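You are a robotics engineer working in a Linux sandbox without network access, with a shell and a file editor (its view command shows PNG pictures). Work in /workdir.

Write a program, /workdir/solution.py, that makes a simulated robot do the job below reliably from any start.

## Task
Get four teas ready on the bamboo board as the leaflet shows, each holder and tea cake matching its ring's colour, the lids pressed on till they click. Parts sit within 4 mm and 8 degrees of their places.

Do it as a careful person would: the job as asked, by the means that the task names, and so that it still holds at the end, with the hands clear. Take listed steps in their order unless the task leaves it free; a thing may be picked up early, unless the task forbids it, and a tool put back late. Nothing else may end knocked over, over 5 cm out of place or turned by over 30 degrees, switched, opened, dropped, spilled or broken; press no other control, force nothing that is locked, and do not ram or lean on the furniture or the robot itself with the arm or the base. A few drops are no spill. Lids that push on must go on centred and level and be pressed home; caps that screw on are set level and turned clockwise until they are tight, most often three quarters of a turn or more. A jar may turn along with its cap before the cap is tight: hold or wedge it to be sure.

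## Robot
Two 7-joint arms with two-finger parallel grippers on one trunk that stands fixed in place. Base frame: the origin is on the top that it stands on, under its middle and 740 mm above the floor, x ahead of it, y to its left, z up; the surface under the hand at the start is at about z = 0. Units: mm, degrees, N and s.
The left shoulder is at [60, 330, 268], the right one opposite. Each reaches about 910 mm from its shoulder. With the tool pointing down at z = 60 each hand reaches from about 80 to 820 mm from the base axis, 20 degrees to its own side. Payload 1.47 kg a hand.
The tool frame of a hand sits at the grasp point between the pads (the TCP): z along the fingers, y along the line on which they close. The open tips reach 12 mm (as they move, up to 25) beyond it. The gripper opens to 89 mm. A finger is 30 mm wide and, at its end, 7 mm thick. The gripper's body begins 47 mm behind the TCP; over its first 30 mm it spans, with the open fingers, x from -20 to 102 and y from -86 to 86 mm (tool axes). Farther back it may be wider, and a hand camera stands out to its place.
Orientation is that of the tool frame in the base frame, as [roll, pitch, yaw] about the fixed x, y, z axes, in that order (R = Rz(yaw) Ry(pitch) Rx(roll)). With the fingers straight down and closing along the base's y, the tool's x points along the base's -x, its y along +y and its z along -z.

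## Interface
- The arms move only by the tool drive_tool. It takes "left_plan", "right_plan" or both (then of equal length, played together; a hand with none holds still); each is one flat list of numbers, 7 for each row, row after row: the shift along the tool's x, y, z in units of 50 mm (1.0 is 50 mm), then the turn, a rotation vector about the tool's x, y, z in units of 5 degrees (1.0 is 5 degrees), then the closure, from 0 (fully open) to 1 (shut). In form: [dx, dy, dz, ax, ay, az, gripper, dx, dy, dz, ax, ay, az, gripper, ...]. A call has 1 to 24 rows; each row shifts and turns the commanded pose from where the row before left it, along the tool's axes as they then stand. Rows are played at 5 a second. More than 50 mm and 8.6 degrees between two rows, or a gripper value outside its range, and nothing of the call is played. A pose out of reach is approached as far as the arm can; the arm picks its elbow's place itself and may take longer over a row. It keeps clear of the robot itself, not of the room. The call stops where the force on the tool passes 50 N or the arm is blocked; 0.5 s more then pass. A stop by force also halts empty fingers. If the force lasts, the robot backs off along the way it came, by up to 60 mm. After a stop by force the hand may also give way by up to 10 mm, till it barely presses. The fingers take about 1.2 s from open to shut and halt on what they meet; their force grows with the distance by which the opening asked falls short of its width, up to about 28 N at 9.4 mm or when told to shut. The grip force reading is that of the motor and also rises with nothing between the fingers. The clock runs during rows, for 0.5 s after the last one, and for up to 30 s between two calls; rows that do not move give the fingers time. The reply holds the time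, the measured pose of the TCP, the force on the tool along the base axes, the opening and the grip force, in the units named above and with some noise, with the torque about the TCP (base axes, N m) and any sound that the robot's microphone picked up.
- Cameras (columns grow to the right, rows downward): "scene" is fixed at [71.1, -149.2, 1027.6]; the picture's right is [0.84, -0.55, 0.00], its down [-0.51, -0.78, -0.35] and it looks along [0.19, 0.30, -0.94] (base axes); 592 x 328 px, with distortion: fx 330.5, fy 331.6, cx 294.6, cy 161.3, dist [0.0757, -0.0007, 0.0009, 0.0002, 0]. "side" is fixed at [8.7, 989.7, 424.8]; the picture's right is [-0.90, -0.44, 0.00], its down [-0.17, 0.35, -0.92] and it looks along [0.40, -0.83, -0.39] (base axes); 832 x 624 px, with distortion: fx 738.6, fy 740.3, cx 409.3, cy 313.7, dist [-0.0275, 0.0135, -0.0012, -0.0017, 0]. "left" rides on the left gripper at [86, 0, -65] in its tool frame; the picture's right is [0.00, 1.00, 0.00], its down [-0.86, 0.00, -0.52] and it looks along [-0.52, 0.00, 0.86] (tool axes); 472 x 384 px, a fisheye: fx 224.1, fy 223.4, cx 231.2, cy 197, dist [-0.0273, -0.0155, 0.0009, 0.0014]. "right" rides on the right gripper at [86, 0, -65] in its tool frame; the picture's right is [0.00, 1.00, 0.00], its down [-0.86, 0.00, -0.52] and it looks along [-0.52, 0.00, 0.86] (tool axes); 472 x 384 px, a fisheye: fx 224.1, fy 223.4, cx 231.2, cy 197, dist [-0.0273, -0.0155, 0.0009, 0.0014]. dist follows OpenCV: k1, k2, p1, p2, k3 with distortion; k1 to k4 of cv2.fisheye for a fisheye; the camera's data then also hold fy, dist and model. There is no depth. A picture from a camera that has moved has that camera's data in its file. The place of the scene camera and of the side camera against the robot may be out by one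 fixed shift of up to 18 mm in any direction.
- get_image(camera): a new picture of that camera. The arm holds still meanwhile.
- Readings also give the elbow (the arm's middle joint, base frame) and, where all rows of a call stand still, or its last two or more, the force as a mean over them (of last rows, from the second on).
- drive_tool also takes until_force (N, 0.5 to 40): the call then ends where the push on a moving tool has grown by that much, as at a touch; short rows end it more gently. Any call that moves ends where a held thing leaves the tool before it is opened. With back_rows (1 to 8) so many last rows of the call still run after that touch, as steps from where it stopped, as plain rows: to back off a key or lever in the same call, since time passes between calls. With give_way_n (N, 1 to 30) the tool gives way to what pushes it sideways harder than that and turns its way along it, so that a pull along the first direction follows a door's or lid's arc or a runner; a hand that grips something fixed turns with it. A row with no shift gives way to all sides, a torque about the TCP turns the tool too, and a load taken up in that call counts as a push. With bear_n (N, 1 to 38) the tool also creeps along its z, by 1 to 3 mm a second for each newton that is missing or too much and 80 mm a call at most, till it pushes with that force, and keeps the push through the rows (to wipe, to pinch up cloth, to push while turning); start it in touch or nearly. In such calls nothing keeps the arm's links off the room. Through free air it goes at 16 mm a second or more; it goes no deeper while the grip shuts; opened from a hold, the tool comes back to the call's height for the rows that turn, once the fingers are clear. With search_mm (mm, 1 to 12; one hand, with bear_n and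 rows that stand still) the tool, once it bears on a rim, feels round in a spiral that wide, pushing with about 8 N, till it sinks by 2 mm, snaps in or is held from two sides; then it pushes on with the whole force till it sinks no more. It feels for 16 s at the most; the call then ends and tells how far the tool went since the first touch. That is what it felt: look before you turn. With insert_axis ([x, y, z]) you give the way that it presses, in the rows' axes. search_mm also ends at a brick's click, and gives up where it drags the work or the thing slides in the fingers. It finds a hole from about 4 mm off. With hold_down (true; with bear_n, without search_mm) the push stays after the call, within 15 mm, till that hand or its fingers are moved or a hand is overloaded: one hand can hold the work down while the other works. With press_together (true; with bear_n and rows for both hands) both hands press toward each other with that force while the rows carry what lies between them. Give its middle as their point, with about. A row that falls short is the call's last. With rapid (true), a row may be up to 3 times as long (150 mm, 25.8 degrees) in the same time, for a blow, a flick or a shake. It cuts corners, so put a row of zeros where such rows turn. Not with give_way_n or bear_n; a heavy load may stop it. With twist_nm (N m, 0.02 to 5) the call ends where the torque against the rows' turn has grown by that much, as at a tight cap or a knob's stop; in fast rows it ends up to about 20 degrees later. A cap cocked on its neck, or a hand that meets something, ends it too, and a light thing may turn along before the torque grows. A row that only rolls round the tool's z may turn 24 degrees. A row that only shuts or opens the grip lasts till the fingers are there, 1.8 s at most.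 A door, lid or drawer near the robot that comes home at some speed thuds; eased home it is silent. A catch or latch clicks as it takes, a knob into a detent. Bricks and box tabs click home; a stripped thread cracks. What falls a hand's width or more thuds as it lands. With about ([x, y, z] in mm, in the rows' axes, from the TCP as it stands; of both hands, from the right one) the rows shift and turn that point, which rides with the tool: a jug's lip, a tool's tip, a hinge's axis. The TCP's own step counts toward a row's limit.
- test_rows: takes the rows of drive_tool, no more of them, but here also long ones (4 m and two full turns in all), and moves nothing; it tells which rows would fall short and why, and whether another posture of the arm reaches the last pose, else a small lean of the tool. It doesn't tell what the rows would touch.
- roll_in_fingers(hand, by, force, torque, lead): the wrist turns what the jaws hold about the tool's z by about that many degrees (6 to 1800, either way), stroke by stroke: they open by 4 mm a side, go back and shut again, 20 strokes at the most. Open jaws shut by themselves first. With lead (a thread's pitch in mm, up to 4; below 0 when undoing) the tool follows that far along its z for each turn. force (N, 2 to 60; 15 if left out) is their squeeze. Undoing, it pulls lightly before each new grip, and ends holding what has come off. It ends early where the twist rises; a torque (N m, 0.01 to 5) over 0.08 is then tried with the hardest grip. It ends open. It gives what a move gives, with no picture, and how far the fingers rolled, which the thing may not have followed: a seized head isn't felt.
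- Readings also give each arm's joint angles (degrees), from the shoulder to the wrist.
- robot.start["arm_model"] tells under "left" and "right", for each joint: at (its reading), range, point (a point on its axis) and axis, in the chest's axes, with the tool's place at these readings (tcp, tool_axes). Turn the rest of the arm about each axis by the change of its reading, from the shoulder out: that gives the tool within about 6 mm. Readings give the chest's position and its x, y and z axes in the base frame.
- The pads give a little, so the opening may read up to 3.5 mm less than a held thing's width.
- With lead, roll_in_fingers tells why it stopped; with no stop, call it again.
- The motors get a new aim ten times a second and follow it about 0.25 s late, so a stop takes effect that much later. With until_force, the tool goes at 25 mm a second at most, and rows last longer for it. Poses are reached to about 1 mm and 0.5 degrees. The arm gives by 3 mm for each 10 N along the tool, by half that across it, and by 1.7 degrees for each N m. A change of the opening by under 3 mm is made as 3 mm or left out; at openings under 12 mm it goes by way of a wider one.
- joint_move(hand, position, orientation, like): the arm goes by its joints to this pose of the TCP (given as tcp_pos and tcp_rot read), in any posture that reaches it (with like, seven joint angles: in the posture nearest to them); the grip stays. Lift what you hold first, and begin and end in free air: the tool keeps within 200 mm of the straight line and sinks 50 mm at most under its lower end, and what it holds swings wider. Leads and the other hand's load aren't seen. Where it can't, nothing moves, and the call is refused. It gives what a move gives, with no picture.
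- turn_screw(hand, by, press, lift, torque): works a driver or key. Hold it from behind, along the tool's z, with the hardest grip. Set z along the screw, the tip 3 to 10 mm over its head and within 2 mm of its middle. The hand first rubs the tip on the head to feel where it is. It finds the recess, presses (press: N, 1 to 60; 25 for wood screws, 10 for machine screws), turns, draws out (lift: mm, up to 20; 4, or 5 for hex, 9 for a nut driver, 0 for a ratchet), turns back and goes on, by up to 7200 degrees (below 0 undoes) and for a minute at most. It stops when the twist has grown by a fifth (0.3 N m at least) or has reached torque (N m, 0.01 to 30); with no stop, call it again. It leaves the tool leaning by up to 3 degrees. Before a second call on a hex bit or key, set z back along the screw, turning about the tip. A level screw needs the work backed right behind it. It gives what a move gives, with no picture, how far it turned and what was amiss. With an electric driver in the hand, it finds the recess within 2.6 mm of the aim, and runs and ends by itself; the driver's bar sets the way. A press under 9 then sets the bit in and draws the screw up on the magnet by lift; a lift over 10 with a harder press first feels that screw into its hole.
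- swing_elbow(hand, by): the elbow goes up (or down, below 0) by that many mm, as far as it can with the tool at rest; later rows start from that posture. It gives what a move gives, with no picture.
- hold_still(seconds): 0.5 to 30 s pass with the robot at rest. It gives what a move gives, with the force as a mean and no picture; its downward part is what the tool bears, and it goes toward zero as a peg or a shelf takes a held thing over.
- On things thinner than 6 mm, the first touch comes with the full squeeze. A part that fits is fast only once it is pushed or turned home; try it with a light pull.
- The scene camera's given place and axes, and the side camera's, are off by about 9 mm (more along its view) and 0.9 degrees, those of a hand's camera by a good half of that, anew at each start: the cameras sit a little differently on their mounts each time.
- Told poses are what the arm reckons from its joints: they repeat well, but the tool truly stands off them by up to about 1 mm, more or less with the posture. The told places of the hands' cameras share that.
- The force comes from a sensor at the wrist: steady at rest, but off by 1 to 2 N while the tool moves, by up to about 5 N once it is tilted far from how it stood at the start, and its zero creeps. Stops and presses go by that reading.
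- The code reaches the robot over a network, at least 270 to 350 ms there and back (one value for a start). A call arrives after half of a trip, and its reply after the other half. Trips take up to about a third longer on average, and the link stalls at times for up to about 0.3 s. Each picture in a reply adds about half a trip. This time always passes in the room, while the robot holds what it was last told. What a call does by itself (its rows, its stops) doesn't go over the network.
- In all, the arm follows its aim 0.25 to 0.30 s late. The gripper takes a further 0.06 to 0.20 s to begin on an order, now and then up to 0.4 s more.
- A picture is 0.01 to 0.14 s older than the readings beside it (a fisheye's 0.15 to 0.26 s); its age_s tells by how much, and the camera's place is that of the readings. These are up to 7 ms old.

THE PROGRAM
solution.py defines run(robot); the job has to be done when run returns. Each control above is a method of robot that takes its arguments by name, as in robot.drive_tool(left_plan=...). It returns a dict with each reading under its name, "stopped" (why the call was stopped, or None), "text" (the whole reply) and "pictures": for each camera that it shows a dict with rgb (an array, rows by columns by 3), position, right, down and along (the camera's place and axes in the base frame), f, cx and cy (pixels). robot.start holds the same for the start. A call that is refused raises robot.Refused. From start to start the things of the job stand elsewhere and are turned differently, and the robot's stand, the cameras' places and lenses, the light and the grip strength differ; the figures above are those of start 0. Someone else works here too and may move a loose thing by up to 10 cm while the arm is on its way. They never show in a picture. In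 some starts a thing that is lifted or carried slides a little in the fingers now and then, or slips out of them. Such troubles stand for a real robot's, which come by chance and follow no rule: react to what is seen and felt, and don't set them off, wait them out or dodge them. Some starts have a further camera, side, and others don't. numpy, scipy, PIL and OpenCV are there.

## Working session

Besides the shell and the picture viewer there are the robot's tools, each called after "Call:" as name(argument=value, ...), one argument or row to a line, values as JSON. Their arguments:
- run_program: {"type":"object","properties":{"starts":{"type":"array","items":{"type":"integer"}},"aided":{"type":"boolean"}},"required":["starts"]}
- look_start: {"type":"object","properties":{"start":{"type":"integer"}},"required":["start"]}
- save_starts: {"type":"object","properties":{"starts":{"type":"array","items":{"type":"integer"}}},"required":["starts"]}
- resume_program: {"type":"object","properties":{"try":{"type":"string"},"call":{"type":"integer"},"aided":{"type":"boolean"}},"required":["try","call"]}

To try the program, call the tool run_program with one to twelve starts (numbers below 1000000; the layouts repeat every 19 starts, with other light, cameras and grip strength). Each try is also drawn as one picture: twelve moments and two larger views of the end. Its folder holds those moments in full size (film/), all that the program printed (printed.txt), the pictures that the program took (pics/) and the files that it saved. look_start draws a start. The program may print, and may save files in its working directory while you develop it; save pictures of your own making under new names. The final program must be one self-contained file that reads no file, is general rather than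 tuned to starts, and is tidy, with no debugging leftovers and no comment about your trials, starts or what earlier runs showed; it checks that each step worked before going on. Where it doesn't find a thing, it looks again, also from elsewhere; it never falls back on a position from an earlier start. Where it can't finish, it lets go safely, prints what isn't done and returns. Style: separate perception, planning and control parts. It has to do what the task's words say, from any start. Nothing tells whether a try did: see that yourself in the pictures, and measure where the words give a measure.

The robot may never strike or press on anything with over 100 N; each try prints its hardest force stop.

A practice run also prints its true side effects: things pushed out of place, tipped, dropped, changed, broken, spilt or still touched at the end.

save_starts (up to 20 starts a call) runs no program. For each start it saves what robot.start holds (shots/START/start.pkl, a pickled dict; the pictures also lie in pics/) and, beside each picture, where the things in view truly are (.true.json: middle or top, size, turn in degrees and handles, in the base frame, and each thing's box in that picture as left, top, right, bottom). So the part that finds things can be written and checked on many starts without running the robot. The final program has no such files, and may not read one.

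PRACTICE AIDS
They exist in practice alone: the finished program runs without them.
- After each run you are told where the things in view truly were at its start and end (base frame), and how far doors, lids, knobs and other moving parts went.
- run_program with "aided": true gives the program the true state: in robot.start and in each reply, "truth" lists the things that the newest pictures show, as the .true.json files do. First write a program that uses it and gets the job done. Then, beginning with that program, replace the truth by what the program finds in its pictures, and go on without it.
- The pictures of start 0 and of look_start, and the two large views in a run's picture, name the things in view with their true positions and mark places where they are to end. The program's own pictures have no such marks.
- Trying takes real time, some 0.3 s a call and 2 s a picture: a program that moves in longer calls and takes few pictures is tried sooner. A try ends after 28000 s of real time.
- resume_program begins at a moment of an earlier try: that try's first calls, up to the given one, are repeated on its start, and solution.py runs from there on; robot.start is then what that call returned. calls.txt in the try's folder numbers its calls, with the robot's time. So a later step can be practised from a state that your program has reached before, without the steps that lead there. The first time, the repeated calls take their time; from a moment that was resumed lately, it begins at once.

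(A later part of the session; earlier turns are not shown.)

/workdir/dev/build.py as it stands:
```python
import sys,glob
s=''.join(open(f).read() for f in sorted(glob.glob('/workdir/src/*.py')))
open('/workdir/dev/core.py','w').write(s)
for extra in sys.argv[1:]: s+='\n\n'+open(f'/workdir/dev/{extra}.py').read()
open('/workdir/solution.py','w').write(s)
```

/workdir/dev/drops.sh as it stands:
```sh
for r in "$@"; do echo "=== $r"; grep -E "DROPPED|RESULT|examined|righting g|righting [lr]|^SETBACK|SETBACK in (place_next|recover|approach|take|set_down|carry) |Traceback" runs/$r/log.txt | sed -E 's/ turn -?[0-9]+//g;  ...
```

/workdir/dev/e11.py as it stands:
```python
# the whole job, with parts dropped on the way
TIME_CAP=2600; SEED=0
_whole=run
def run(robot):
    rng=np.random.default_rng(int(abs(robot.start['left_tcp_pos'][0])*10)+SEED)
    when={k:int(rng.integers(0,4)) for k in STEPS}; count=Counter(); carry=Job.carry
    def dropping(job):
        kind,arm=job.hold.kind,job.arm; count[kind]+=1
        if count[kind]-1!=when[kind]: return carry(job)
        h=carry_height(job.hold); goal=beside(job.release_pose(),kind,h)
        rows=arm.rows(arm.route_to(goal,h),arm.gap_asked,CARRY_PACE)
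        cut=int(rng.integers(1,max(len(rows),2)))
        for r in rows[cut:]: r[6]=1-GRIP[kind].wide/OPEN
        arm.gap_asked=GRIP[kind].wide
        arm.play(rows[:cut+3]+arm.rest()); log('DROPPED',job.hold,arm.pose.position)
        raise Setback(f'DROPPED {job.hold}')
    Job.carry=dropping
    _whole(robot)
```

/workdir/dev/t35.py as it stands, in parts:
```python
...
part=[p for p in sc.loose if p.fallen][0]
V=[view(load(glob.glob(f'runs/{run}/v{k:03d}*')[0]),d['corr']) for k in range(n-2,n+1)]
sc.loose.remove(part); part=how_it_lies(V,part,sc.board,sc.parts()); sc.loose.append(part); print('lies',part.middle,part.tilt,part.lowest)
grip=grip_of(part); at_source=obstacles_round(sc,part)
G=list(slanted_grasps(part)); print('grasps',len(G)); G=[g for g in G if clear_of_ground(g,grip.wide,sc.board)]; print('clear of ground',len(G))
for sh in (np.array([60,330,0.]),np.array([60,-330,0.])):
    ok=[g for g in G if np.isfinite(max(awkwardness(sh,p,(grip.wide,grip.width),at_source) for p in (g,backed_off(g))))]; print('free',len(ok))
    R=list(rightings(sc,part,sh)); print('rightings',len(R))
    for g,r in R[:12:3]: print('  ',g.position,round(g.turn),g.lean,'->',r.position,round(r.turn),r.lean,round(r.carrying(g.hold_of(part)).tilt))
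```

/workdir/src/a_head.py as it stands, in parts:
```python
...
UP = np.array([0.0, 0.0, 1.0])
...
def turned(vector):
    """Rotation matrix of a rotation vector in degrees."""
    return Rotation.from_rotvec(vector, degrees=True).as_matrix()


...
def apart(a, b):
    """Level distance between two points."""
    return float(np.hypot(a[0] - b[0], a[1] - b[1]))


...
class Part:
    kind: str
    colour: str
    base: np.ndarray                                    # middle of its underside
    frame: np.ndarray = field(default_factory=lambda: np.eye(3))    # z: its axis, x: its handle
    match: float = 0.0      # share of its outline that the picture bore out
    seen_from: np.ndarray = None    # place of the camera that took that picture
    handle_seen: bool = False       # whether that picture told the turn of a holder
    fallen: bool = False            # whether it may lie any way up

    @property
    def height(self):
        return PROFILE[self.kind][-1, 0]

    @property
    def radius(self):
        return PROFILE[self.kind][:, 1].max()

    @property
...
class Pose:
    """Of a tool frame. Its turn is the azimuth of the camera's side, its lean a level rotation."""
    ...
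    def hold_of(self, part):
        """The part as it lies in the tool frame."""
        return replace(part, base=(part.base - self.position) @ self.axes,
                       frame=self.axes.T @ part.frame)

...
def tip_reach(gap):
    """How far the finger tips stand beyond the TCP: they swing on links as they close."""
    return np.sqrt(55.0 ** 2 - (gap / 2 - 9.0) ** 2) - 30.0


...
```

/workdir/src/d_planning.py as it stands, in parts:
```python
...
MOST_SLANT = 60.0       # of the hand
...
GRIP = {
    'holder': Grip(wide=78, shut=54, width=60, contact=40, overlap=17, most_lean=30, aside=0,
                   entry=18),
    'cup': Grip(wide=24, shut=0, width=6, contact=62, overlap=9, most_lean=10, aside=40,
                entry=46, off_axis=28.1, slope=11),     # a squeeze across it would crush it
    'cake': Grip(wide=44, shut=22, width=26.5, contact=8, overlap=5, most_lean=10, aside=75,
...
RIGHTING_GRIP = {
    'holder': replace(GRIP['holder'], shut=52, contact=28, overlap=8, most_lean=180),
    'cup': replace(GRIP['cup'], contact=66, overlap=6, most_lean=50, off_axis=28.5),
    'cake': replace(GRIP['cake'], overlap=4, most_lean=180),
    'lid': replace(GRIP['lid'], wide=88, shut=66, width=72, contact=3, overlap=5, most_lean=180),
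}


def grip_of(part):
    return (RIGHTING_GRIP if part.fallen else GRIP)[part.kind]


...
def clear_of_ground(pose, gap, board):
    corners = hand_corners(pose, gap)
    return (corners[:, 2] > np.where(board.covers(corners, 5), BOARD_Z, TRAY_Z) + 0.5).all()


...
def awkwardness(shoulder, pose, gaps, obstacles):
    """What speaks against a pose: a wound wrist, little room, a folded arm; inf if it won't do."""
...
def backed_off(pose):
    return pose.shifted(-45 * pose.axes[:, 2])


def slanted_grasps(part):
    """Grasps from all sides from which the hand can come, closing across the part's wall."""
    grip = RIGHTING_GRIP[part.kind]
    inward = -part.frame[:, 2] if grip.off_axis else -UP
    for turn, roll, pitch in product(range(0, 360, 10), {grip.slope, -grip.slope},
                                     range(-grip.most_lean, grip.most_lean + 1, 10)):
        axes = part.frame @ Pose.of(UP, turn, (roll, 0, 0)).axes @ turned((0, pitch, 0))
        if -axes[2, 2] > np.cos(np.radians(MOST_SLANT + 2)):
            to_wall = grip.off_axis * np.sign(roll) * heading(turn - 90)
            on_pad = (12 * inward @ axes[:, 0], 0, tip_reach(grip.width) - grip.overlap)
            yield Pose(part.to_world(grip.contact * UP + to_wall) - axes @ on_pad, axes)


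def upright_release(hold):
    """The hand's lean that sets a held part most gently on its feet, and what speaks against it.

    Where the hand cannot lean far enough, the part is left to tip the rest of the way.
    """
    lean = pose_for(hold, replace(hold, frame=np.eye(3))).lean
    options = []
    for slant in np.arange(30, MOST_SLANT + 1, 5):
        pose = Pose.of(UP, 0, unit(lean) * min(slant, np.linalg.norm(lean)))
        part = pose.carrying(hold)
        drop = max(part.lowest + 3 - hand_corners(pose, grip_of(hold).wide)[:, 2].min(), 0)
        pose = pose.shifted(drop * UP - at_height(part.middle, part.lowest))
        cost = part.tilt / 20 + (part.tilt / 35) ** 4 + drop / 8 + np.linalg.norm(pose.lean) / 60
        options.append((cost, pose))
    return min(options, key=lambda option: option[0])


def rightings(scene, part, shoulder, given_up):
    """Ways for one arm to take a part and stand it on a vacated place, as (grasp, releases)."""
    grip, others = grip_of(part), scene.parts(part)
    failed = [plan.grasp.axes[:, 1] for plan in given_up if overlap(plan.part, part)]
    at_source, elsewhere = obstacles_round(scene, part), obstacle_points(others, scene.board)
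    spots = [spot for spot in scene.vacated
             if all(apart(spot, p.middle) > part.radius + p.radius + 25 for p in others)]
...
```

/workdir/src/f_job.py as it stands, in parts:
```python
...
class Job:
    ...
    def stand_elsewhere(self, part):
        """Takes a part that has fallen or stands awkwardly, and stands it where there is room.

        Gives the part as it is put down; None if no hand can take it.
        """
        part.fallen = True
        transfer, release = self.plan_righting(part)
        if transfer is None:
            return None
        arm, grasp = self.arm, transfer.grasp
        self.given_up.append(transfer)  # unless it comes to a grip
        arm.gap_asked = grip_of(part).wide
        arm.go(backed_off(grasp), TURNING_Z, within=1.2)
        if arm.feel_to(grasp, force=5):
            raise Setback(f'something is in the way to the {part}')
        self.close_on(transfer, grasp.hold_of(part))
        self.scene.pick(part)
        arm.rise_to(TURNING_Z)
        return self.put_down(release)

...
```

Call:
run_program(
  starts=[13,5,9,10,6,3],
  aided=true,
)

```text
start 13: the program ran to its end; ended at 1573 s after 724 calls; force stops 0; side effects: none; picture: runs/031_start13/film.png
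truly, at the start (base frame, mm): bamboo cup board middle [280.0, 37.0, 9.0], turned -92.0 degrees; blue cup holder middle [191.0, 417.0, 25.0], turned 8.0 degrees; white guest cup middle [433.0, 419.0, 41.0], turned -129.0 degrees; blue tea cake middle [374.0, -257.0, 14.0], turned 1.0 degrees; green cup holder middle [215.0, 273.0, 25.0], turned -101.0 degrees; white guest cup middle [436.0, 269.0, 41.0], turned -49.0 degrees; green tea cake middle [294.0, -259.0, 14.0], turned 1.0 degrees; yellow cup holder middle [224.0, -181.0, 25.0], turned 76.0 degrees; white guest cup middle [445.0, -181.0, 41.0], turned -129.0 degrees; yellow tea cake middle [282.0, 341.0, 14.0], turned 1.0 degrees; red cup holder middle [227.0, -340.0, 25.0], turned -74.0 degrees; white guest cup middle [448.0, -331.0, 41.0], turned -49.0 degrees; red tea cake middle [362.0, 343.0, 14.0], turned 1.0 degrees; white cup lid middle [320.0, 430.0, 13.0], turned 1.0 degrees; white cup lid middle [324.0, 254.0, 13.0], turned 1.0 degrees; white cup lid middle [332.0, -170.0, 13.0], turned 1.0 degrees
truly, at the end (base frame, mm): bamboo cup board middle [280.0, 37.0, 9.0], turned -92.0 degrees; blue cup holder middle [226.0, -30.0, 29.0], turned -93.0 degrees; white guest cup middle [231.0, 96.0, 49.0], turned 168.0 degrees; blue tea cake middle [225.0, -17.0, 28.0], turned 54.0 degrees; green cup holder middle [334.0, 80.0, 29.0], turned -94.0 degrees; white guest cup middle [334.0, 91.0, 49.0], turned -90.0 degrees; green tea cake middle [296.0, -209.0, 14.0], turned 5.0 degrees; yellow cup holder middle [329.0, -31.0, 29.0], turned -93.0 degrees; white guest cup middle [330.0, -20.0, 49.0], turned -51.0 degrees; yellow tea cake middle [330.0, -20.0, 28.0], turned -55.0 degrees; red cup holder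 middle [229.0, 83.0, 29.0], turned -93.0 degrees; white guest cup middle [226.0, -17.0, 49.0], turned 23.0 degrees; red tea cake middle [230.0, 96.0, 28.0], turned -53.0 degrees; white cup lid middle [320.0, 430.0, 13.0], turned 1.0 degrees; white cup lid middle [324.0, 254.0, 13.0], turned 1.0 degrees; white cup lid middle [330.0, -171.0, 13.0], turned 0.0 degrees
Setback: DROPPED blue holder.
Setback: DROPPED white cup.
Setback: the white cup is not where it was.
Setback: DROPPED green cake.
Setback: no hand can take the green cake.
Setback: no hand can take the green cake.
Setback: no hand can take the green cake.
Setback: no hand can take the green cake.
Setback: no hand can take the green cake.
Setback: no hand can take the green cake.
Setback: no hand can take the green cake.
Setback: no hand can take the green cake.
Not done: the cake at the green ring.
Not done: the lid at the green ring.
Not done: the lid at the yellow ring.
Not done: the lid at the red ring.
Not done: the lid at the blue ring.
VERDICT holder 1.2/-2 1.8/-1 0.4/-1 1.0/-1 | cup 0.2 0.8 1.6 0.2 | cake -- 0.8 1.2 1.1 | lid -- -- -- --

start 5: the program ran to its end; ended at 1687 s after 831 calls; force stops 0; side effects: none; picture: runs/031_start5/film.png
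truly, at the start (base frame, mm): bamboo cup board middle [292.0, 39.0, 9.0], turned -87.0 degrees; blue cup holder middle [231.0, 420.0, 25.0], turned 75.0 degrees; white guest cup middle [452.0, 415.0, 41.0], turned -130.0 degrees; blue tea cake middle [380.0, -260.0, 14.0], turned 0.0 degrees; green cup holder middle [36.0, 177.0, 21.0], turned -118.0 degrees; white guest cup middle [452.0, 265.0, 41.0], turned -50.0 degrees; green tea cake middle [300.0, -260.0, 14.0], turned 0.0 degrees; yellow cup holder middle [231.0, -180.0, 25.0], turned 75.0 degrees; white guest cup middle [452.0, -185.0, 41.0], turned -130.0 degrees; yellow tea cake middle [300.0, 340.0, 14.0], turned 0.0 degrees; red cup holder middle [231.0, -340.0, 25.0], turned -75.0 degrees; white guest cup middle [452.0, -335.0, 41.0], turned -50.0 degrees; red tea cake middle [380.0, 340.0, 14.0], turned 0.0 degrees; white cup lid middle [340.0, 428.0, 13.0], turned 0.0 degrees; white cup lid middle [340.0, 252.0, 13.0], turned 0.0 degrees; white cup lid middle [340.0, -172.0, 13.0], turned 0.0 degrees
truly, at the end (base frame, mm): bamboo cup board middle [292.0, 39.0, 9.0], turned -87.0 degrees; blue cup holder middle [244.0, -32.0, 29.0], turned -87.0 degrees; white guest cup middle [236.0, 93.0, 49.0], turned -66.0 degrees; blue tea cake middle [242.0, -21.0, 28.0], turned 53.0 degrees; green cup holder middle [341.0, 86.0, 29.0], turned -86.0 degrees; white guest cup middle [340.0, 98.0, 49.0], turned -82.0 degrees; green tea cake middle [340.0, 98.0, 28.0], turned 106.0 degrees; yellow cup holder middle [349.0, -27.0, 29.0], turned -88.0 degrees; white guest cup middle [349.0, -14.0, 49.0], turned -100.0 degrees; red cup holder middle [238.0, 80.0, 29.0], turned -87.0 degrees; white guest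 cup middle [244.0, -21.0, 49.0], turned 12.0 degrees; red tea cake middle [235.0, 93.0, 28.0], turned -50.0 degrees; white cup lid middle [236.0, 93.0, 91.0], turned -60.0 degrees; white cup lid middle [340.0, 98.0, 91.0], turned -110.0 degrees; white cup lid middle [349.0, -14.0, 91.0], turned 100.0 degrees; white cup lid middle [244.0, -21.0, 91.0], turned 48.0 degrees
Setback: DROPPED blue holder.
Setback: DROPPED white cup.
Setback: DROPPED green cake.
Setback: DROPPED white lid.
All four teas are ready.
VERDICT holder 0.9/1 1.9/-1 0.3/0 0.5/0 | cup 1.1 2.1 1.4 1.7 | cake 1.1 2.1 2.3 1.7 | lid 1.1 2.1 1.4 --

start 9: the program ran to its end; ended at 1694 s after 866 calls; force stops 0; side effects: none; picture: runs/031_start9/film.png
truly, at the start (base frame, mm): bamboo cup board middle [284.0, 36.0, 9.0], turned -90.0 degrees; blue cup holder middle [173.0, 367.0, 25.0], turned 120.0 degrees; white guest cup middle [428.0, 419.0, 41.0], turned -129.0 degrees; blue tea cake middle [373.0, -258.0, 14.0], turned 1.0 degrees; green cup holder middle [172.0, 240.0, 25.0], turned -114.0 degrees; white guest cup middle [432.0, 269.0, 41.0], turned -49.0 degrees; green tea cake middle [293.0, -260.0, 14.0], turned 1.0 degrees; yellow cup holder middle [222.0, -182.0, 25.0], turned 76.0 degrees; white guest cup middle [443.0, -181.0, 41.0], turned -129.0 degrees; yellow tea cake middle [278.0, 340.0, 14.0], turned 1.0 degrees; red cup holder middle [226.0, -341.0, 25.0], turned -74.0 degrees; white guest cup middle [447.0, -331.0, 41.0], turned -49.0 degrees; red tea cake middle [358.0, 342.0, 14.0], turned 1.0 degrees; white cup lid middle [316.0, 429.0, 13.0], turned 1.0 degrees; white cup lid middle [320.0, 253.0, 13.0], turned 1.0 degrees; white cup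 lid middle [331.0, -171.0, 13.0], turned 1.0 degrees
truly, at the end (base frame, mm): bamboo cup board middle [284.0, 36.0, 9.0], turned -90.0 degrees; blue cup holder middle [231.0, -33.0, 29.0], turned -90.0 degrees; white guest cup middle [231.0, 92.0, 49.0], turned 166.0 degrees; blue tea cake middle [230.0, -20.0, 28.0], turned 56.0 degrees; green cup holder middle [335.0, 81.0, 29.0], turned -93.0 degrees; white guest cup middle [337.0, 92.0, 49.0], turned -108.0 degrees; green tea cake middle [337.0, 93.0, 28.0], turned 37.0 degrees; yellow cup holder middle [334.0, -33.0, 29.0], turned -88.0 degrees; white guest cup middle [335.0, -21.0, 49.0], turned -111.0 degrees; yellow tea cake middle [335.0, -21.0, 28.0], turned -56.0 degrees; red cup holder middle [231.0, 79.0, 29.0], turned -92.0 degrees; white guest cup middle [230.0, -20.0, 49.0], turned 21.0 degrees; red tea cake middle [231.0, 92.0, 28.0], turned 45.0 degrees; white cup lid middle [231.0, 92.0, 91.0], turned -64.0 degrees; white cup lid middle [337.0, 92.0, 91.0], turned -108.0 degrees; white cup lid middle [335.0, -21.0, 91.0], turned 102.0 degrees
Setback: DROPPED blue holder.
Setback: the yellow holder is not where it was.
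Setback: DROPPED white cup.
Setback: the left arm stopped: stopped in row 6 (left hand): the held thing left the tool; the commanded pose is now the measured one.
Setback: DROPPED red cake.
Setback: DROPPED white lid.
All four teas are ready.
VERDICT holder 1.1/-3 2.6/2 1.2/-2 1.4/0 | cup 1.0 1.4 1.0 2.0 | cake 1.4 1.4 1.0 2.0 | lid 1.0 1.4 1.0 --

start 10: the program ran to its end; ended at 1594 s after 844 calls; force stops 0; side effects: none; picture: runs/031_start10/film.png
truly, at the start (base frame, mm): bamboo cup board middle [282.0, 48.0, 9.0], turned -89.0 degrees; blue cup holder middle [215.0, 404.0, 25.0], turned 57.0 degrees; white guest cup middle [449.0, 421.0, 41.0], turned -130.0 degrees; blue tea cake middle [373.0, -253.0, 14.0], turned 0.0 degrees; green cup holder middle [216.0, 288.0, 25.0], turned 28.0 degrees; white guest cup middle [448.0, 271.0, 41.0], turned -50.0 degrees; green tea cake middle [293.0, -253.0, 14.0], turned 0.0 degrees; yellow cup holder middle [224.0, -173.0, 25.0], turned 75.0 degrees; white guest cup middle [445.0, -179.0, 41.0], turned -130.0 degrees; yellow tea cake middle [296.0, 347.0, 14.0], turned 0.0 degrees; red cup holder middle [223.0, -332.0, 25.0], turned -75.0 degrees; white guest cup middle [444.0, -329.0, 41.0], turned -50.0 degrees; red tea cake middle [376.0, 347.0, 14.0], turned 0.0 degrees; white cup lid middle [337.0, 435.0, 13.0], turned 0.0 degrees; white cup lid middle [336.0, 259.0, 13.0], turned 0.0 degrees; white cup lid middle [333.0, -165.0, 13.0], turned 0.0 degrees
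truly, at the end (base frame, mm): bamboo cup board middle [282.0, 48.0, 9.0], turned -89.0 degrees; blue cup holder middle [230.0, -21.0, 29.0], turned -87.0 degrees; white guest cup middle [227.0, 104.0, 49.0], turned 163.0 degrees; blue tea cake middle [229.0, -10.0, 28.0], turned 52.0 degrees; green cup holder middle [332.0, 94.0, 29.0], turned -87.0 degrees; white guest cup middle [333.0, 105.0, 49.0], turned -80.0 degrees; green tea cake middle [333.0, 107.0, 28.0], turned 31.0 degrees; yellow cup holder middle [334.0, -20.0, 29.0], turned -91.0 degrees; white guest cup middle [334.0, -8.0, 49.0], turned -111.0 degrees; yellow tea cake middle [332.0, -7.0, 28.0], turned -49.0 degrees; red cup holder middle [228.0, 92.0, 29.0], turned -89.0 degrees; white guest cup middle [230.0, -9.0, 49.0], turned 3.0 degrees; red tea cake middle [227.0, 104.0, 28.0], turned -42.0 degrees; white cup lid middle [227.0, 104.0, 91.0], turned -70.0 degrees; white cup lid middle [333.0, 105.0, 91.0], turned -118.0 degrees; white cup lid middle [334.0, -8.0, 91.0], turned 100.0 degrees
Setback: DROPPED red holder.
Setback: DROPPED white cup.
Setback: DROPPED red cake.
Setback: DROPPED white lid.
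All four teas are ready.
VERDICT holder 2.0/2 1.2/-2 1.5/0 1.6/2 | cup 0.1 1.3 2.2 1.0 | cake 2.1 3.0 2.2 2.3 | lid 0.1 1.3 2.2 --

start 6: the program ran to its end; ended at 2487 s after 1080 calls; force stops 0; side effects: none; picture: runs/031_start6/film.png
truly, at the start (base frame, mm): bamboo cup board middle [278.0, 49.0, 9.0], turned -90.0 degrees; blue cup holder middle [218.0, 429.0, 25.0], turned 30.0 degrees; white guest cup middle [452.0, 415.0, 41.0], turned -130.0 degrees; blue tea cake middle [380.0, -260.0, 14.0], turned 0.0 degrees; green cup holder middle [206.0, 251.0, 25.0], turned 107.0 degrees; white guest cup middle [452.0, 265.0, 41.0], turned -50.0 degrees; green tea cake middle [300.0, -260.0, 14.0], turned 0.0 degrees; yellow cup holder middle [231.0, -180.0, 25.0], turned 75.0 degrees; white guest cup middle [452.0, -185.0, 41.0], turned -130.0 degrees; yellow tea cake middle [300.0, 340.0, 14.0], turned 0.0 degrees; red cup holder middle [231.0, -340.0, 25.0], turned -75.0 degrees; white guest cup middle [452.0, -335.0, 41.0], turned -50.0 degrees; red tea cake middle [380.0, 340.0, 14.0], turned 0.0 degrees; white cup lid middle [340.0, 428.0, 13.0], turned 0.0 degrees; white cup lid middle [340.0, 252.0, 13.0], turned 0.0 degrees; white cup lid middle [340.0, -172.0, 13.0], turned 0.0 degrees
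truly, at the end (base frame, mm): bamboo cup board middle [278.0, 49.0, 9.0], turned -90.0 degrees; blue cup holder middle [227.0, -19.0, 29.0], turned -89.0 degrees; white guest cup middle [225.0, 105.0, 49.0], turned 100.0 degrees; blue tea cake middle [225.0, -6.0, 28.0], turned 53.0 degrees; green cup holder middle [329.0, 95.0, 29.0], turned -88.0 degrees; white guest cup middle [329.0, 106.0, 49.0], turned -78.0 degrees; green tea cake middle [329.0, 106.0, 28.0], turned 26.0 degrees; yellow cup holder middle [330.0, -20.0, 29.0], turned -91.0 degrees; white guest cup middle [331.0, -6.0, 49.0], turned -99.0 degrees; yellow tea cake middle [330.0, -6.0, 28.0], turned -34.0 degrees; red cup holder middle [225.0, 92.0, 29.0], turned -90.0 degrees; white guest cup middle [225.0, -7.0, 49.0], turned 19.0 degrees; red tea cake middle [224.0, 104.0, 28.0], turned -48.0 degrees; white cup lid middle [225.0, 105.0, 91.0], turned -70.0 degrees; white cup lid middle [329.0, 106.0, 91.0], turned -110.0 degrees; white cup lid middle [378.0, -68.0, 32.0], turned 70.0 degrees
Setback: DROPPED blue holder.
Setback: DROPPED white cup.
Setback: DROPPED yellow cake.
Setback: DROPPED white lid.
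Setback: something is in the way to the white lid.
Setback: something is in the way to the white lid.
Setback: something is in the way to the white lid.
Setback: something is in the way to the white lid.
Setback: something is in the way to the white lid.
Setback: something is in the way to the white lid.
Setback: something is in the way to the white lid.
Setback: no lid is found that could be taken.
Setback: no lid is found that could be taken.
Setback: no lid is found that could be taken.
Setback: no lid is found that could be taken.
Setback: no lid is found that could be taken.
Setback: no lid is found that could be taken.
Setback: no lid is found that could be taken.
Setback: no lid is found that could be taken.
Setback: no lid is found that could be taken.
Not done: the lid at the blue ring.
VERDICT holder 2.4/2 1.0/-1 1.4/0 0.8/1 | cup 1.4 1.4 1.0 1.0 | cake 1.4 1.0 2.2 1.4 | lid 1.4 -- 1.0 --

start 3: the program ran to its end; ended at 1860 s after 902 calls; force stops 0; side effects: none; picture: runs/031_start3/film.png
truly, at the start (base frame, mm): bamboo cup board middle [295.0, -10.0, 9.0], turned -90.0 degrees; blue cup holder middle [212.0, 363.0, 25.0], turned 119.0 degrees; white guest cup middle [452.0, 365.0, 41.0], turned -130.0 degrees; blue tea cake middle [380.0, -310.0, 14.0], turned 0.0 degrees; green cup holder middle [231.0, 210.0, 25.0], turned -75.0 degrees; white guest cup middle [452.0, 215.0, 41.0], turned -50.0 degrees; green tea cake middle [300.0, -310.0, 14.0], turned 0.0 degrees; yellow cup holder middle [231.0, -230.0, 25.0], turned 75.0 degrees; white guest cup middle [452.0, -235.0, 41.0], turned -130.0 degrees; yellow tea cake middle [300.0, 290.0, 14.0], turned 0.0 degrees; red cup holder middle [231.0, -390.0, 25.0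], turned -75.0 degrees; white guest cup middle [452.0, -385.0, 41.0], turned -50.0 degrees; red tea cake middle [380.0, 290.0, 14.0], turned 0.0 degrees; white cup lid middle [340.0, 378.0, 13.0], turned 0.0 degrees; white cup lid middle [340.0, 202.0, 13.0], turned 0.0 degrees; white cup lid middle [340.0, -222.0, 13.0], turned 0.0 degrees
truly, at the end (base frame, mm): bamboo cup board middle [295.0, -10.0, 9.0], turned -90.0 degrees; blue cup holder middle [242.0, -78.0, 29.0], turned -91.0 degrees; white guest cup middle [243.0, 46.0, 49.0], turned 169.0 degrees; blue tea cake middle [242.0, -66.0, 28.0], turned 85.0 degrees; green cup holder middle [346.0, 34.0, 29.0], turned -91.0 degrees; white guest cup middle [348.0, 46.0, 49.0], turned -80.0 degrees; green tea cake middle [348.0, 47.0, 28.0], turned 30.0 degrees; yellow cup holder middle [346.0, -79.0, 29.0], turned -91.0 degrees; white guest cup middle [346.0, -66.0, 49.0], turned -100.0 degrees; yellow tea cake middle [345.0, -66.0, 28.0], turned -41.0 degrees; red cup holder middle [243.0, 34.0, 29.0], turned -89.0 degrees; white guest cup middle [243.0, -67.0, 49.0], turned -105.0 degrees; red tea cake middle [242.0, 46.0, 28.0], turned -53.0 degrees; white cup lid middle [243.0, 46.0, 91.0], turned -39.0 degrees; white cup lid middle [348.0, 46.0, 91.0], turned -109.0 degrees; white cup lid middle [346.0, -66.0, 91.0], turned 112.0 degrees
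Setback: DROPPED yellow holder.
Setback: DROPPED white cup.
Setback: DROPPED green cake.
Setback: DROPPED white lid.
All four teas are ready.
VERDICT holder 0.8/-1 1.3/-1 0.2/1 0.8/-1 | cup 1.0 1.0 0.0 1.0 | cake 1.4 2.0 1.0 1.0 | lid 1.0 1.0 0.0 --
```

```bash
cd /workdir; bash dev/drops.sh 031_start6 | tail -32 | head -22; ls runs/031_start6/film
```

```text
 SETBACK in approach something is in the way to the lid
 ex lid [373 -69 17. ] 0.86 -> lid [373 -66 18] tilt 30 match 0.88 err [-0 -0. -0] tilt 30 True
 righting right grasp [371. -71. 33] -42 [17 4 -0. ] release [334 -172 24. ] 0 [0. -20. -0.] tilt 0 low 9
 SETBACK in approach something is in the way to the lid
 ex lid [373 -66 18] 0.88 -> lid [376. -64 20] tilt 32 match 0.87 err [-0 -0 0] tilt 33 True
 righting right grasp [377. -73 38. ] 137 [-18 -57 0. ] release [341 -171 25] 30 [0. -30. -0.] tilt 0 low 6
 SETBACK in approach something is in the way to the lid
 ex lid [376. -64 20] 0.87 -> lid [376 -61 25] tilt 43 match 0.88 err [-0 0 0] tilt 43 True
 ex lid [376 -61 25] 0.88 -> lid [376 -61 25] tilt 42 match 0.87 err [-0 0 0] tilt 43 True
 ex lid [339 -325 4. ] 1.00 -> lid [339 -325 4. ] tilt 0 match 0.99 False
 ex lid [376 -61 25] 0.87 -> lid [376 -61 25] tilt 42 match 0.86 err [-0 0 0] tilt 43 True
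 ex lid [376 -61 25] 0.86 -> lid [376 -61 25] tilt 42 match 0.87 err [-0 0 0] tilt 43 True
 ex lid [376 -61 25] 0.87 -> lid [376 -61 25] tilt 42 match 0.87 err [-0 0 0] tilt 43 True
 ex red holder [265 177 18. ] 0.64 -> None None
 ex green cake [172 547. 4. ] 0.56 -> None None
 SETBACK in approach no lid is found that could be taken
 ex lid [376 -61 25] 0.87 -> lid [376 -61 25] tilt 42 match 0.87 err [-0 0 0] tilt 43 True
 SETBACK in approach no lid is found that could be taken
 ex lid [376 -61 25] 0.87 -> lid [376 -61 25] tilt 42 match 0.87 err [-0. 0 0] tilt 43 True
 SETBACK in approach no lid is found that could be taken
 ex lid [376 -61 25] 0.87 -> lid [376 -61 25] tilt 42 match 0.87 err [-0 0 0] tilt 43 True
 SETBACK in approach no lid is found that could be taken
00_0s.png
01_62s.png
02_122s.png
03_229s.png
04_371s.png
05_579s.png
06_852s.png
07_1054s.png
08_1306s.png
09_1702s.png
10_2098s.png
11_2487s.png
```

View /workdir/runs/031_start6/film.png

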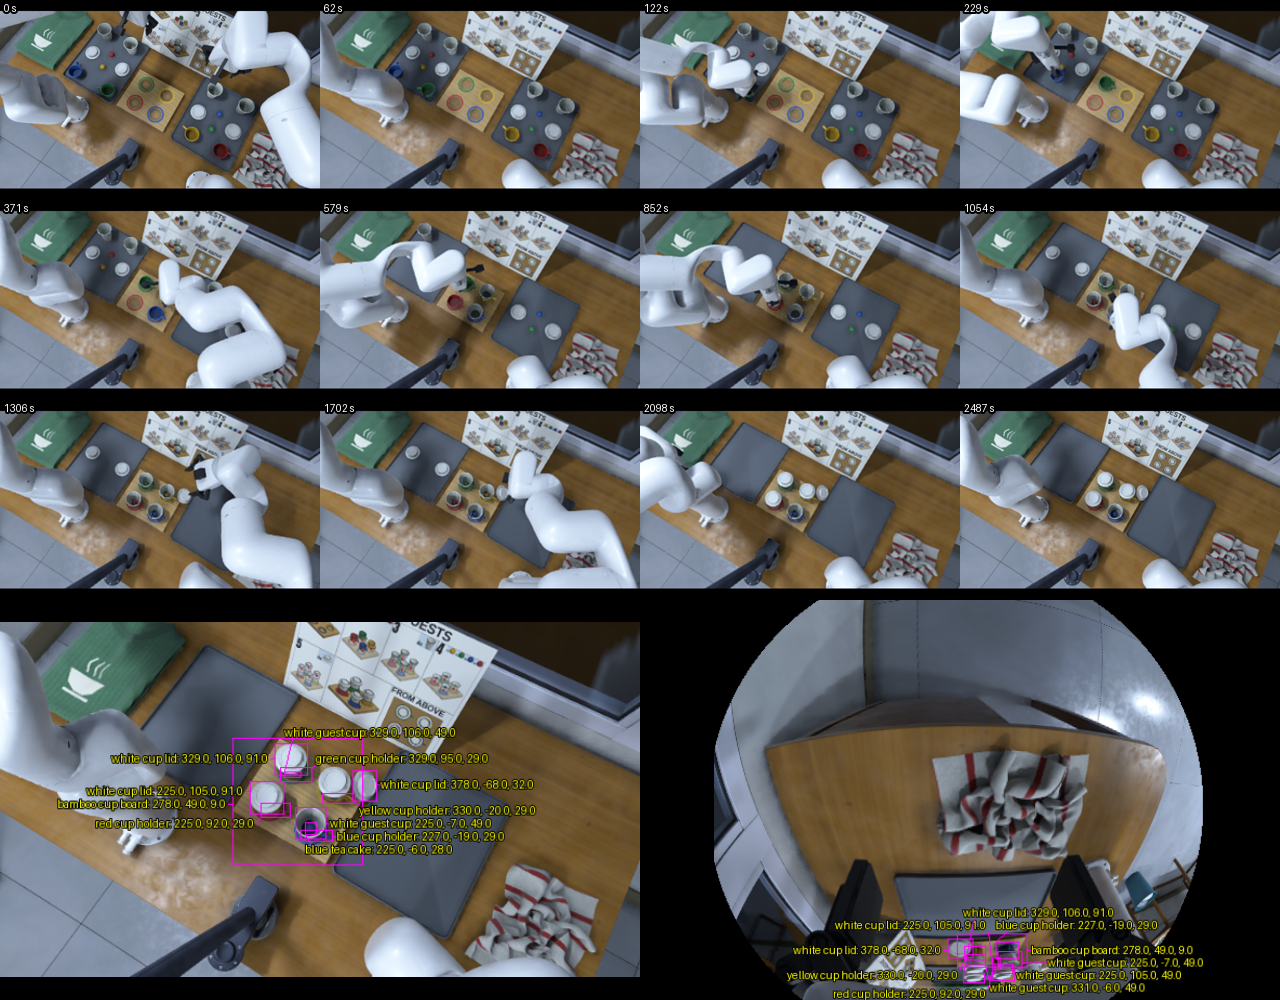

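```bash
cd /workdir; python3 - <<'EOF'
def sub(f,a,b):
    s=open(f).read(); assert s.count(a)==1,(f,a,s.count(a)); open(f,'w').write(s.replace(a,b))
sub('src/d_planning.py','''    'lid': replace(GRIP['lid'], wide=88, shut=66, width=72, contact=3, overlap=5, most_lean=180),
}


def grip_of(part):
    return (RIGHTING_GRIP if part.fallen else GRIP)[part.kind]
''','''    'lid': replace(GRIP['lid'], overlap=3.5),
}
SKIRT_GRIP = replace(GRIP['lid'], wide=88, shut=66, width=72, contact=3, overlap=5, most_lean=180)


def grip_of(part):
    if part.fallen and part.kind == 'lid' and part.capsized:
        return SKIRT_GRIP
    return (RIGHTING_GRIP if part.fallen else GRIP)[part.kind]
''')
sub('src/a_head.py','''    fallen: bool = False            # whether it may lie any way up
''','''    fallen: bool = False            # whether it may lie any way up
    capsized: bool = False          # whether its top was out of a hand's reach when it was taken
''')
sub('src/f_job.py','''        part.fallen = True
''','''        part.fallen, part.capsized = True, part.tilt > MOST_SLANT
''')
sub('src/d_planning.py','''def slanted_grasps(part):
    """Grasps from all sides from which the hand can come, closing across the part's wall."""
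    grip = RIGHTING_GRIP[part.kind]
''','''def slanted_grasps(part, aside):
    """Grasps across the part's wall from all sides, with the pads set aside by that much."""
    grip = grip_of(part)
''')
sub('src/d_planning.py','''            on_pad = (12 * inward @ axes[:, 0], 0, tip_reach(grip.width) - grip.overlap)
''','''            across = np.clip(12 * inward @ axes[:, 0] + aside, -12, 12)
            on_pad = (across, 0, tip_reach(grip.width) - grip.overlap)
''')
sub('src/d_planning.py','''    options = []
    for grasp in slanted_grasps(part):
        if clear_of_ground(grasp, grip.wide, scene.board):
            cost = max(awkwardness(shoulder, pose, (grip.wide, grip.width), at_source)
                       for pose in (grasp, backed_off(grasp)))
            if np.isfinite(cost):
                trouble, release = upright_release(grasp.hold_of(part))
                trouble += 2 * sum(abs(closing @ grasp.axes[:, 1]) > 0.85 for closing in failed)
                options.append((cost + trouble, grasp, release))
    for _, grasp, release in sorted(options, key=lambda option: option[0]):
        releases = [Pose(spot + spin @ release.position, spin @ release.axes) for spot in spots
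                    for spin in turned(np.arange(0, 360, 30)[:, None] * UP)]
        costs = [awkwardness(shoulder, pose, [grip.wide], elsewhere)
                 + apart(pose.position, grasp.position) / 500 for pose in releases]
        yield grasp, [releases[i] for i in np.argsort(costs)[:3] if np.isfinite(costs[i])
                      and clear_of_ground(releases[i], grip.wide, scene.board)]
''','''
    def trouble(grasp):
        if not clear_of_ground(grasp, grip.wide, scene.board):
            return np.inf
        return (max(awkwardness(shoulder, pose, (grip.wide, grip.width), at_source)
                    for pose in (grasp, backed_off(grasp)))
                + upright_release(grasp.hold_of(part))[0]
                + 2 * sum(abs(closing @ grasp.axes[:, 1]) > 0.85 for closing in failed))

    def releases(grasp):
        release = upright_release(grasp.hold_of(part))[1]
        poses = [Pose(spot + spin @ release.position, spin @ release.axes) for spot in spots
                 for spin in turned(np.arange(0, 360, 30)[:, None] * UP)]
        best = best_first(poses, lambda pose: awkwardness(shoulder, pose, [grip.wide], elsewhere)
                          + apart(pose.position, grasp.position) / 500)
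        return [pose for pose in best[:3] if clear_of_ground(pose, grip.wide, scene.board)]

    for asides in ((0,), (-10, 10)):
        grasps = [grasp for aside in asides for grasp in slanted_grasps(part, aside)]
        yield from ((grasp, releases(grasp)) for grasp in best_first(grasps, trouble))
''')
sub('src/d_planning.py','''def upright_release(hold):''','''def best_first(options, cost):
    """The options in the order of their cost, without those that won't do."""
    costs = np.array([cost(option) for option in options])
    return [options[i] for i in np.argsort(costs) if np.isfinite(costs[i])]


def upright_release(hold):''')
EOF
awk 'length>100' src/*.py; python3 dev/build.py; sed -i 's/^G=list(slanted_grasps(part))/part.fallen=True; part.capsized=part.tilt>60; grip=grip_of(part); G=list(slanted_grasps(part,0))/; s/R=list(rightings(sc,part,sh)); print/t0=time.time(); R=[(g,r[0]) for g,r in rightings(sc,part,sh,[]) if r]; print(round(time.time()-t0,1),end=" s "); print/; s/R\[:12:3\]/R[:4]/' dev/t35.py; grep -n -A4 "examined green cake" runs/031_start13/log.txt | head -8 | cut -c1-200; grep -B3 "examined green cake" runs/031_start13/log.txt | grep pic | head -8;  grep -B4 "examined white lid" runs/031_start6/log.txt | grep -E "pic|exam" | cut -c1-150 | head -24
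```

```text
660:    examined green cake [ 295.7 -208.3    4. ] turn 0 tilt 0.0 match 1.00 err [-0.3  0.7 -0.2] tilt 0 -> green cake [ 295.8 -209.1    4. ] turn -37 tilt 0.0 match 0.93 err [-0.2 -0.1 -0.2] tilt 0 
661-  stand_elsewhere green cake t=1173.3
662-      test right hand would fall short: row 3, 4, 5, 6 (row 3: joint 2, 4 at its end (1 is at the shoulder); short by 3.0 mm and 3.0 degrees; no clear posture reaches the last pose from here; it d
663-      test left hand would fall short: row 6, 7, 8, 9 (row 6: the arm would meet the other arm; short by 62.0 mm and 4.0 degrees; no clear posture reaches the last pose from here)
664-    righting: none
--
675:    examined green cake [ 295.8 -209.1    4. ] turn -37 tilt 0.0 match 0.93 err [-0.2 -0.1 -0.2] tilt 0 -> green cake [ 295.4 -209.1    4. ] turn -37 tilt 0.0 match 0.89 err [-0.6 -0.1 -0.2] tilt 
676-  stand_elsewhere green cake t=1226.0
      pic 140 [268.4, -187.0, 59.2] [-0.   0.2  0. ]
      pic 141 [297.7, -242.8, 59.1] [-0.4  0.4  0.1]
      pic 145 [268.8, -187.9, 59.5] [-0.1  0.1 -0.4]
      pic 146 [297.3, -243.9, 59.0] [-0.3  0.5  0.1]
      pic 150 [267.8, -187.6, 60.0] [-0.1  0.2 -0.4]
      pic 151 [296.7, -243.9, 59.5] [-0.5  0.6 -0.2]
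      pic 155 [268.7, -187.8, 60.3] [ 0.1 -0.  -0. ]
      pic 156 [297.3, -243.9, 59.8] [-0.   0.4 -0.1]
      pic 140 [376.3, -84.0, 133.6] [ 0.1 -0.2 -0.3]
      pic 141 [376.4, -83.0, 93.8] [ 0.3 -0.2  0.1]
      pic 142 [385.0, -118.0, 93.7] [-0.3  0.1  0.4]
    examined white lid [375.2 -81.    4.9] turn -38 tilt 19.9 match 0.73 err [ 3.7 -2.8 -8.4] tilt 21 -> white lid [371.2 -77.4  13.7] turn -39 tilt 2
      pic 144 [300.2, 18.9, 260.1] [-0.2 -0.1 -0.2]
      pic 145 [372.0, -81.0, 141.9] [-0.4 -0.1  0.1]
      pic 146 [370.9, -81.0, 102.2] [ 0.4 -0.3  0.3]
      pic 147 [380.1, -115.0, 101.9] [-0.  -0.1  0.2]
    examined white lid [371.2 -77.4  13.7] turn -39 tilt 20.7 match 0.85 err [-0.9  0.5  0.4] tilt 21 -> white lid [371.2 -77.4  13.7] turn -28 tilt 2
      pic 149 [298.2, 20.1, 259.8] [ 0.3 -0.1 -0.2]
      pic 150 [371.1, -80.0, 142.8] [ 0.1 -0.3 -0.4]
      pic 151 [370.6, -80.6, 102.6] [ 0.4 -0.3  0.4]
      pic 152 [379.4, -114.1, 102.7] [-0.2 -0.1  0. ]
    examined white lid [371.2 -77.4  13.7] turn -28 tilt 21.2 match 0.87 err [-0.8 -0.6  0.4] tilt 22 -> white lid [371.1 -76.7  14.1] turn -39 tilt 2
      pic 154 [298.9, 19.2, 259.7] [-0.2 -0.2  0.5]
      pic 155 [371.3, -80.2, 143.2] [ 0.2 -0.5 -0.1]
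      pic 156 [370.9, -79.9, 102.4] [ 0.2 -0.3 -0. ]
      pic 157 [379.5, -114.6, 102.4] [0.  0.2 0.3]
    examined white lid [371.1 -76.7  14.1] turn -39 tilt 21.4 match 0.87 err [-0.9 -1.  -0.2] tilt 22 -> white lid [371.7 -75.4  14.6] turn -39 tilt 2
      pic 159 [299.6, 19.4, 260.8] [ 0.1 -0.1  0. ]
      pic 160 [372.3, -79.4, 143.7] [-0.3 -0.4  0.1]
      pic 161 [371.9, -79.5, 103.9] [ 0.3 -0.3  0.4]
      pic 162 [380.7, -113.3, 103.6] [-0. -0. -0.]
    examined white lid [371.7 -75.4  14.6] turn -39 tilt 21.9 match 0.87 err [-2.4 -5.7 -1.8] tilt 27 -> white lid [373.3 -69.2  17. ] turn -36 tilt 2
```

```bash
cd /workdir; sed -i 's/for k in range(n-2,n+1)\]/for k in range(n-2,n+1) if "examine" in glob.glob(f"runs\/{run}\/v{k:03d}*")[0]]/; s/^for p in sc.loose: print.*//; s/^print(.vacated.*//' dev/t35.py; python3 dev/t35.py 031_start13 141; python3 dev/t35.py 031_start6 142;  python3 dev/t35.py 031_start6 162; n=$(grep -B1 "examined white lid.*tilt 43 True" runs/031_start6/log.txt | grep pic | head -1 | awk '{print $2}'); python3 dev/t35.py 031_start6 $n; python3 dev/t35.py 029_start10 107; python3 dev/t35.py 029_start9 104
```

```text
lies [ 295.79 -209.06   13.8 ] 0.0 4.0
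grasps 468
clear of ground 360
free 1
13.9 s rightings 58
   [ 288.08 -219.34   31.42] 53 [ -0. -60.  -0.] -> [ 208.87 -191.98   32.14] 0 [ -0. -60.  -0.] 0
   [ 289.79 -217.06   32.84] -127 [0. 0. 0.] -> [ 303.73 -262.75   32.84] -30 [0. 0. 0.] 0
   [ 288.49 -215.9    32.84] -137 [ 0.  0. -0.] -> [ 303.73 -262.75   32.84] -30 [0. 0. 0.] 0
   [ 290.87 -215.62   34.6 ] -127 [  0. -10.   0.] -> [ 302.17 -261.85   34.6 ] -30 [  0. -10.  -0.] 0
free 1
11.9 s rightings 44
   [ 288.08 -219.34   31.42] 53 [ -0. -60.  -0.] -> [ 432.33 -179.1    32.14] 0 [ -0. -60.  -0.] 0
   [ 289.79 -217.06   32.84] 53 [ 0.  0. -0.] -> [ 285.07 -257.75   32.84] 0 [ 0.  0. -0.] 0
   [ 288.49 -215.9    32.84] 43 [ 0.  0. -0.] -> [ 285.07 -257.75   32.84] 0 [ 0.  0. -0.] 0
   [ 290.87 -215.62   34.6 ] 53 [ 0. 10. -0.] -> [ 286.87 -257.75   34.6 ] 0 [ 0. 10. -0.] 0
lies [372.09 -80.51  22.36] 20.72136768379193 0.9694703780411551
grasps 108
clear of ground 108
free 95
28.9 s rightings 274
   [372.52 -88.22  44.62] -10 [18.59  9.16 -0.  ] -> [ 339.18 -169.98   36.74] -60 [-0. -0. -0.] 0
   [371.71 -86.4   45.37] -40 [11.52 17.23  0.  ] -> [ 340.12 -168.08   36.74] -90 [ 0.  0. -0.] 0
   [372.02 -87.72  44.86] -20 [16.71 12.25 -0.  ] -> [ 340.12 -169.1    36.74] -90 [ 0.  0. -0.] 0
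   [371.74 -87.09  45.11] -30 [14.33 14.96  0.  ] -> [ 340.12 -168.54   36.74] -90 [-0. -0. -0.] 0
free 94
30.7 s rightings 273
   [372.52 -88.22  44.62] -10 [18.59  9.16 -0.  ] -> [ 338.24 -171.61   36.74] 0 [-0. -0.  0.] 0
   [373.17 -88.52  44.45] 0 [19.9   5.79 -0.  ] -> [ 339.09 -172.2    36.74] 30 [ 0. -0.  0.] 0
   [372.02 -87.72  44.86] -20 [16.71 12.25 -0.  ] -> [ 337.61 -171.61   36.74] 0 [ 0.  0. -0.] 0
   [371.74 -87.09  45.11] -30 [14.33 14.96  0.  ] -> [ 337.05 -171.61   36.74] 0 [-0. -0. -0.] 0
lies [374.28 -73.24  25.31] 26.715822253045484 0.863024610777547
grasps 108
clear of ground 108
free 95
32.6 s rightings 270
   [374.1  -82.67  47.03] -19 [22.29 14.72 -0.  ] -> [ 340.12 -168.63   36.74] -90 [ 0.  0. -0.] 0
   [374.77 -83.22  46.68] -9 [24.51 10.63  0.  ] -> [ 339.04 -169.75   36.74] -60 [ 0.  0. -0.] 0
   [373.7  -81.93  47.44] -29 [19.4  18.37  0.  ] -> [ 340.12 -167.9    36.74] -90 [ 0. -0. -0.] 0
   [375.08 -82.86  47.57] -28 [19.87 27.97  0.  ] -> [ 339.03 -169.72   37.41] -60 [ 0. 10. -0.] 0
free 94
28.3 s rightings 269
   [374.1  -82.67  47.03] -19 [22.29 14.72 -0.  ] -> [ 337.14 -171.61   36.74] 0 [0. 0. 0.] 0
   [374.77 -83.22  46.68] -9 [24.51 10.63  0.  ] -> [ 337.97 -171.61   36.74] 0 [ 0.  0. -0.] 0
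   [373.7  -81.93  47.44] -29 [19.4  18.37  0.  ] -> [ 336.41 -171.61   36.74] 0 [ 0. -0.  0.] 0
   [377.45 -83.27  46.33] 21 [26.54 -3.05 -0.  ] -> [ 340.65 -171.3    36.74] 30 [0. 0. 0.] 0
lies [377.66 -67.58  32.63] 42.989274400077775 1.3136349869162167
grasps 108
clear of ground 101
free 89
28.5 s rightings 248
   [379.54 -83.41  49.92] 3 [42.55  6.15  0.  ] -> [ 339.53 -170.59   36.74] -60 [ 0. -0. -0.] 0
   [378.2  -83.2   50.36] -7 [40.83 13.44 -0.  ] -> [ 340.12 -169.05   36.74] -90 [-0. -0. -0.] 0
   [380.95 -83.26  49.82] 13 [42.97 -1.34 -0.  ] -> [ 340.24 -171.83   36.74] -60 [-0. -0. -0.] 0
   [377.1  -82.64  51.06] -17 [37.88 20.33 -0.  ] -> [ 340.12 -167.74   36.74] -90 [-0. -0. -0.] 0
free 87
28.7 s rightings 245
   [379.54 -83.41  49.92] 3 [42.55  6.15  0.  ] -> [ 339.1  -172.19   36.74] 30 [ 0. -0.  0.] 0
   [378.2  -83.2   50.36] -7 [40.83 13.44 -0.  ] -> [ 337.56 -171.61   36.74] 0 [-0. -0.  0.] 0
   [380.95 -83.26  49.82] 13 [42.97 -1.34 -0.  ] -> [ 340.34 -171.48   36.74] 30 [-0. -0.  0.] 0
   [383.98 -80.98  51.36] 43 [ 36.54 -22.64   0.  ] -> [ 343.85 -169.45   36.74] 30 [0. 0. 0.] 0
lies [285.58 306.73  16.53] 131.75817492682077 5.406714687566552
grasps 438
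clear of ground 92
free 0
3.2 s rightings 11
   [280.43 300.96  40.56] -41 [18.88 33.22 -0.  ] -> [192.48 261.83  32.14] 60 [ -0. -60.   0.] 40
   [283.45 298.13  39.9 ] 141 [-19.65 -42.82  -0.  ] -> [387.93 325.75  48.01] -60 [-0. 45. -0.] 45
   [277.53 303.99  40.52] -42 [18.33 23.57  0.  ] -> [192.37 261.64  32.14] 60 [ -0. -60.   0.] 50
   [280.43 300.96  40.56] 139 [-18.88 -33.22  -0.  ] -> [388.29 325.11  66.79] -60 [ 0. 55. -0.] 45
free 0
3.1 s rightings 11
   [280.43 300.96  40.56] -41 [18.88 33.22 -0.  ] -> [192.48 261.83  32.14] 60 [ -0. -60.   0.] 40
   [283.45 298.13  39.9 ] 141 [-19.65 -42.82  -0.  ] -> [205.08 308.15  48.01] 90 [-0. 45. -0.] 45
   [277.53 303.99  40.52] -42 [18.33 23.57  0.  ] -> [192.37 261.64  32.14] 60 [ -0. -60.   0.] 50
   [280.43 300.96  40.56] 139 [-18.88 -33.22  -0.  ] -> [205.08 308.88  66.79] 90 [ 0. 55.  0.] 45
lies [270.95 314.45  15.09] 134.46993866688626 4.04082651095683
grasps 436
clear of ground 69
free 0
1.6 s rightings 0
free 0
1.8 s rightings 0
```

```bash
cd /workdir; sed -i 's/SEED=0/SEED=1/' dev/e11.py; python3 dev/build.py e11 tap; python3 -c "import ast;ast.parse(open('solution.py').read())"
```

```text
(no output)
```

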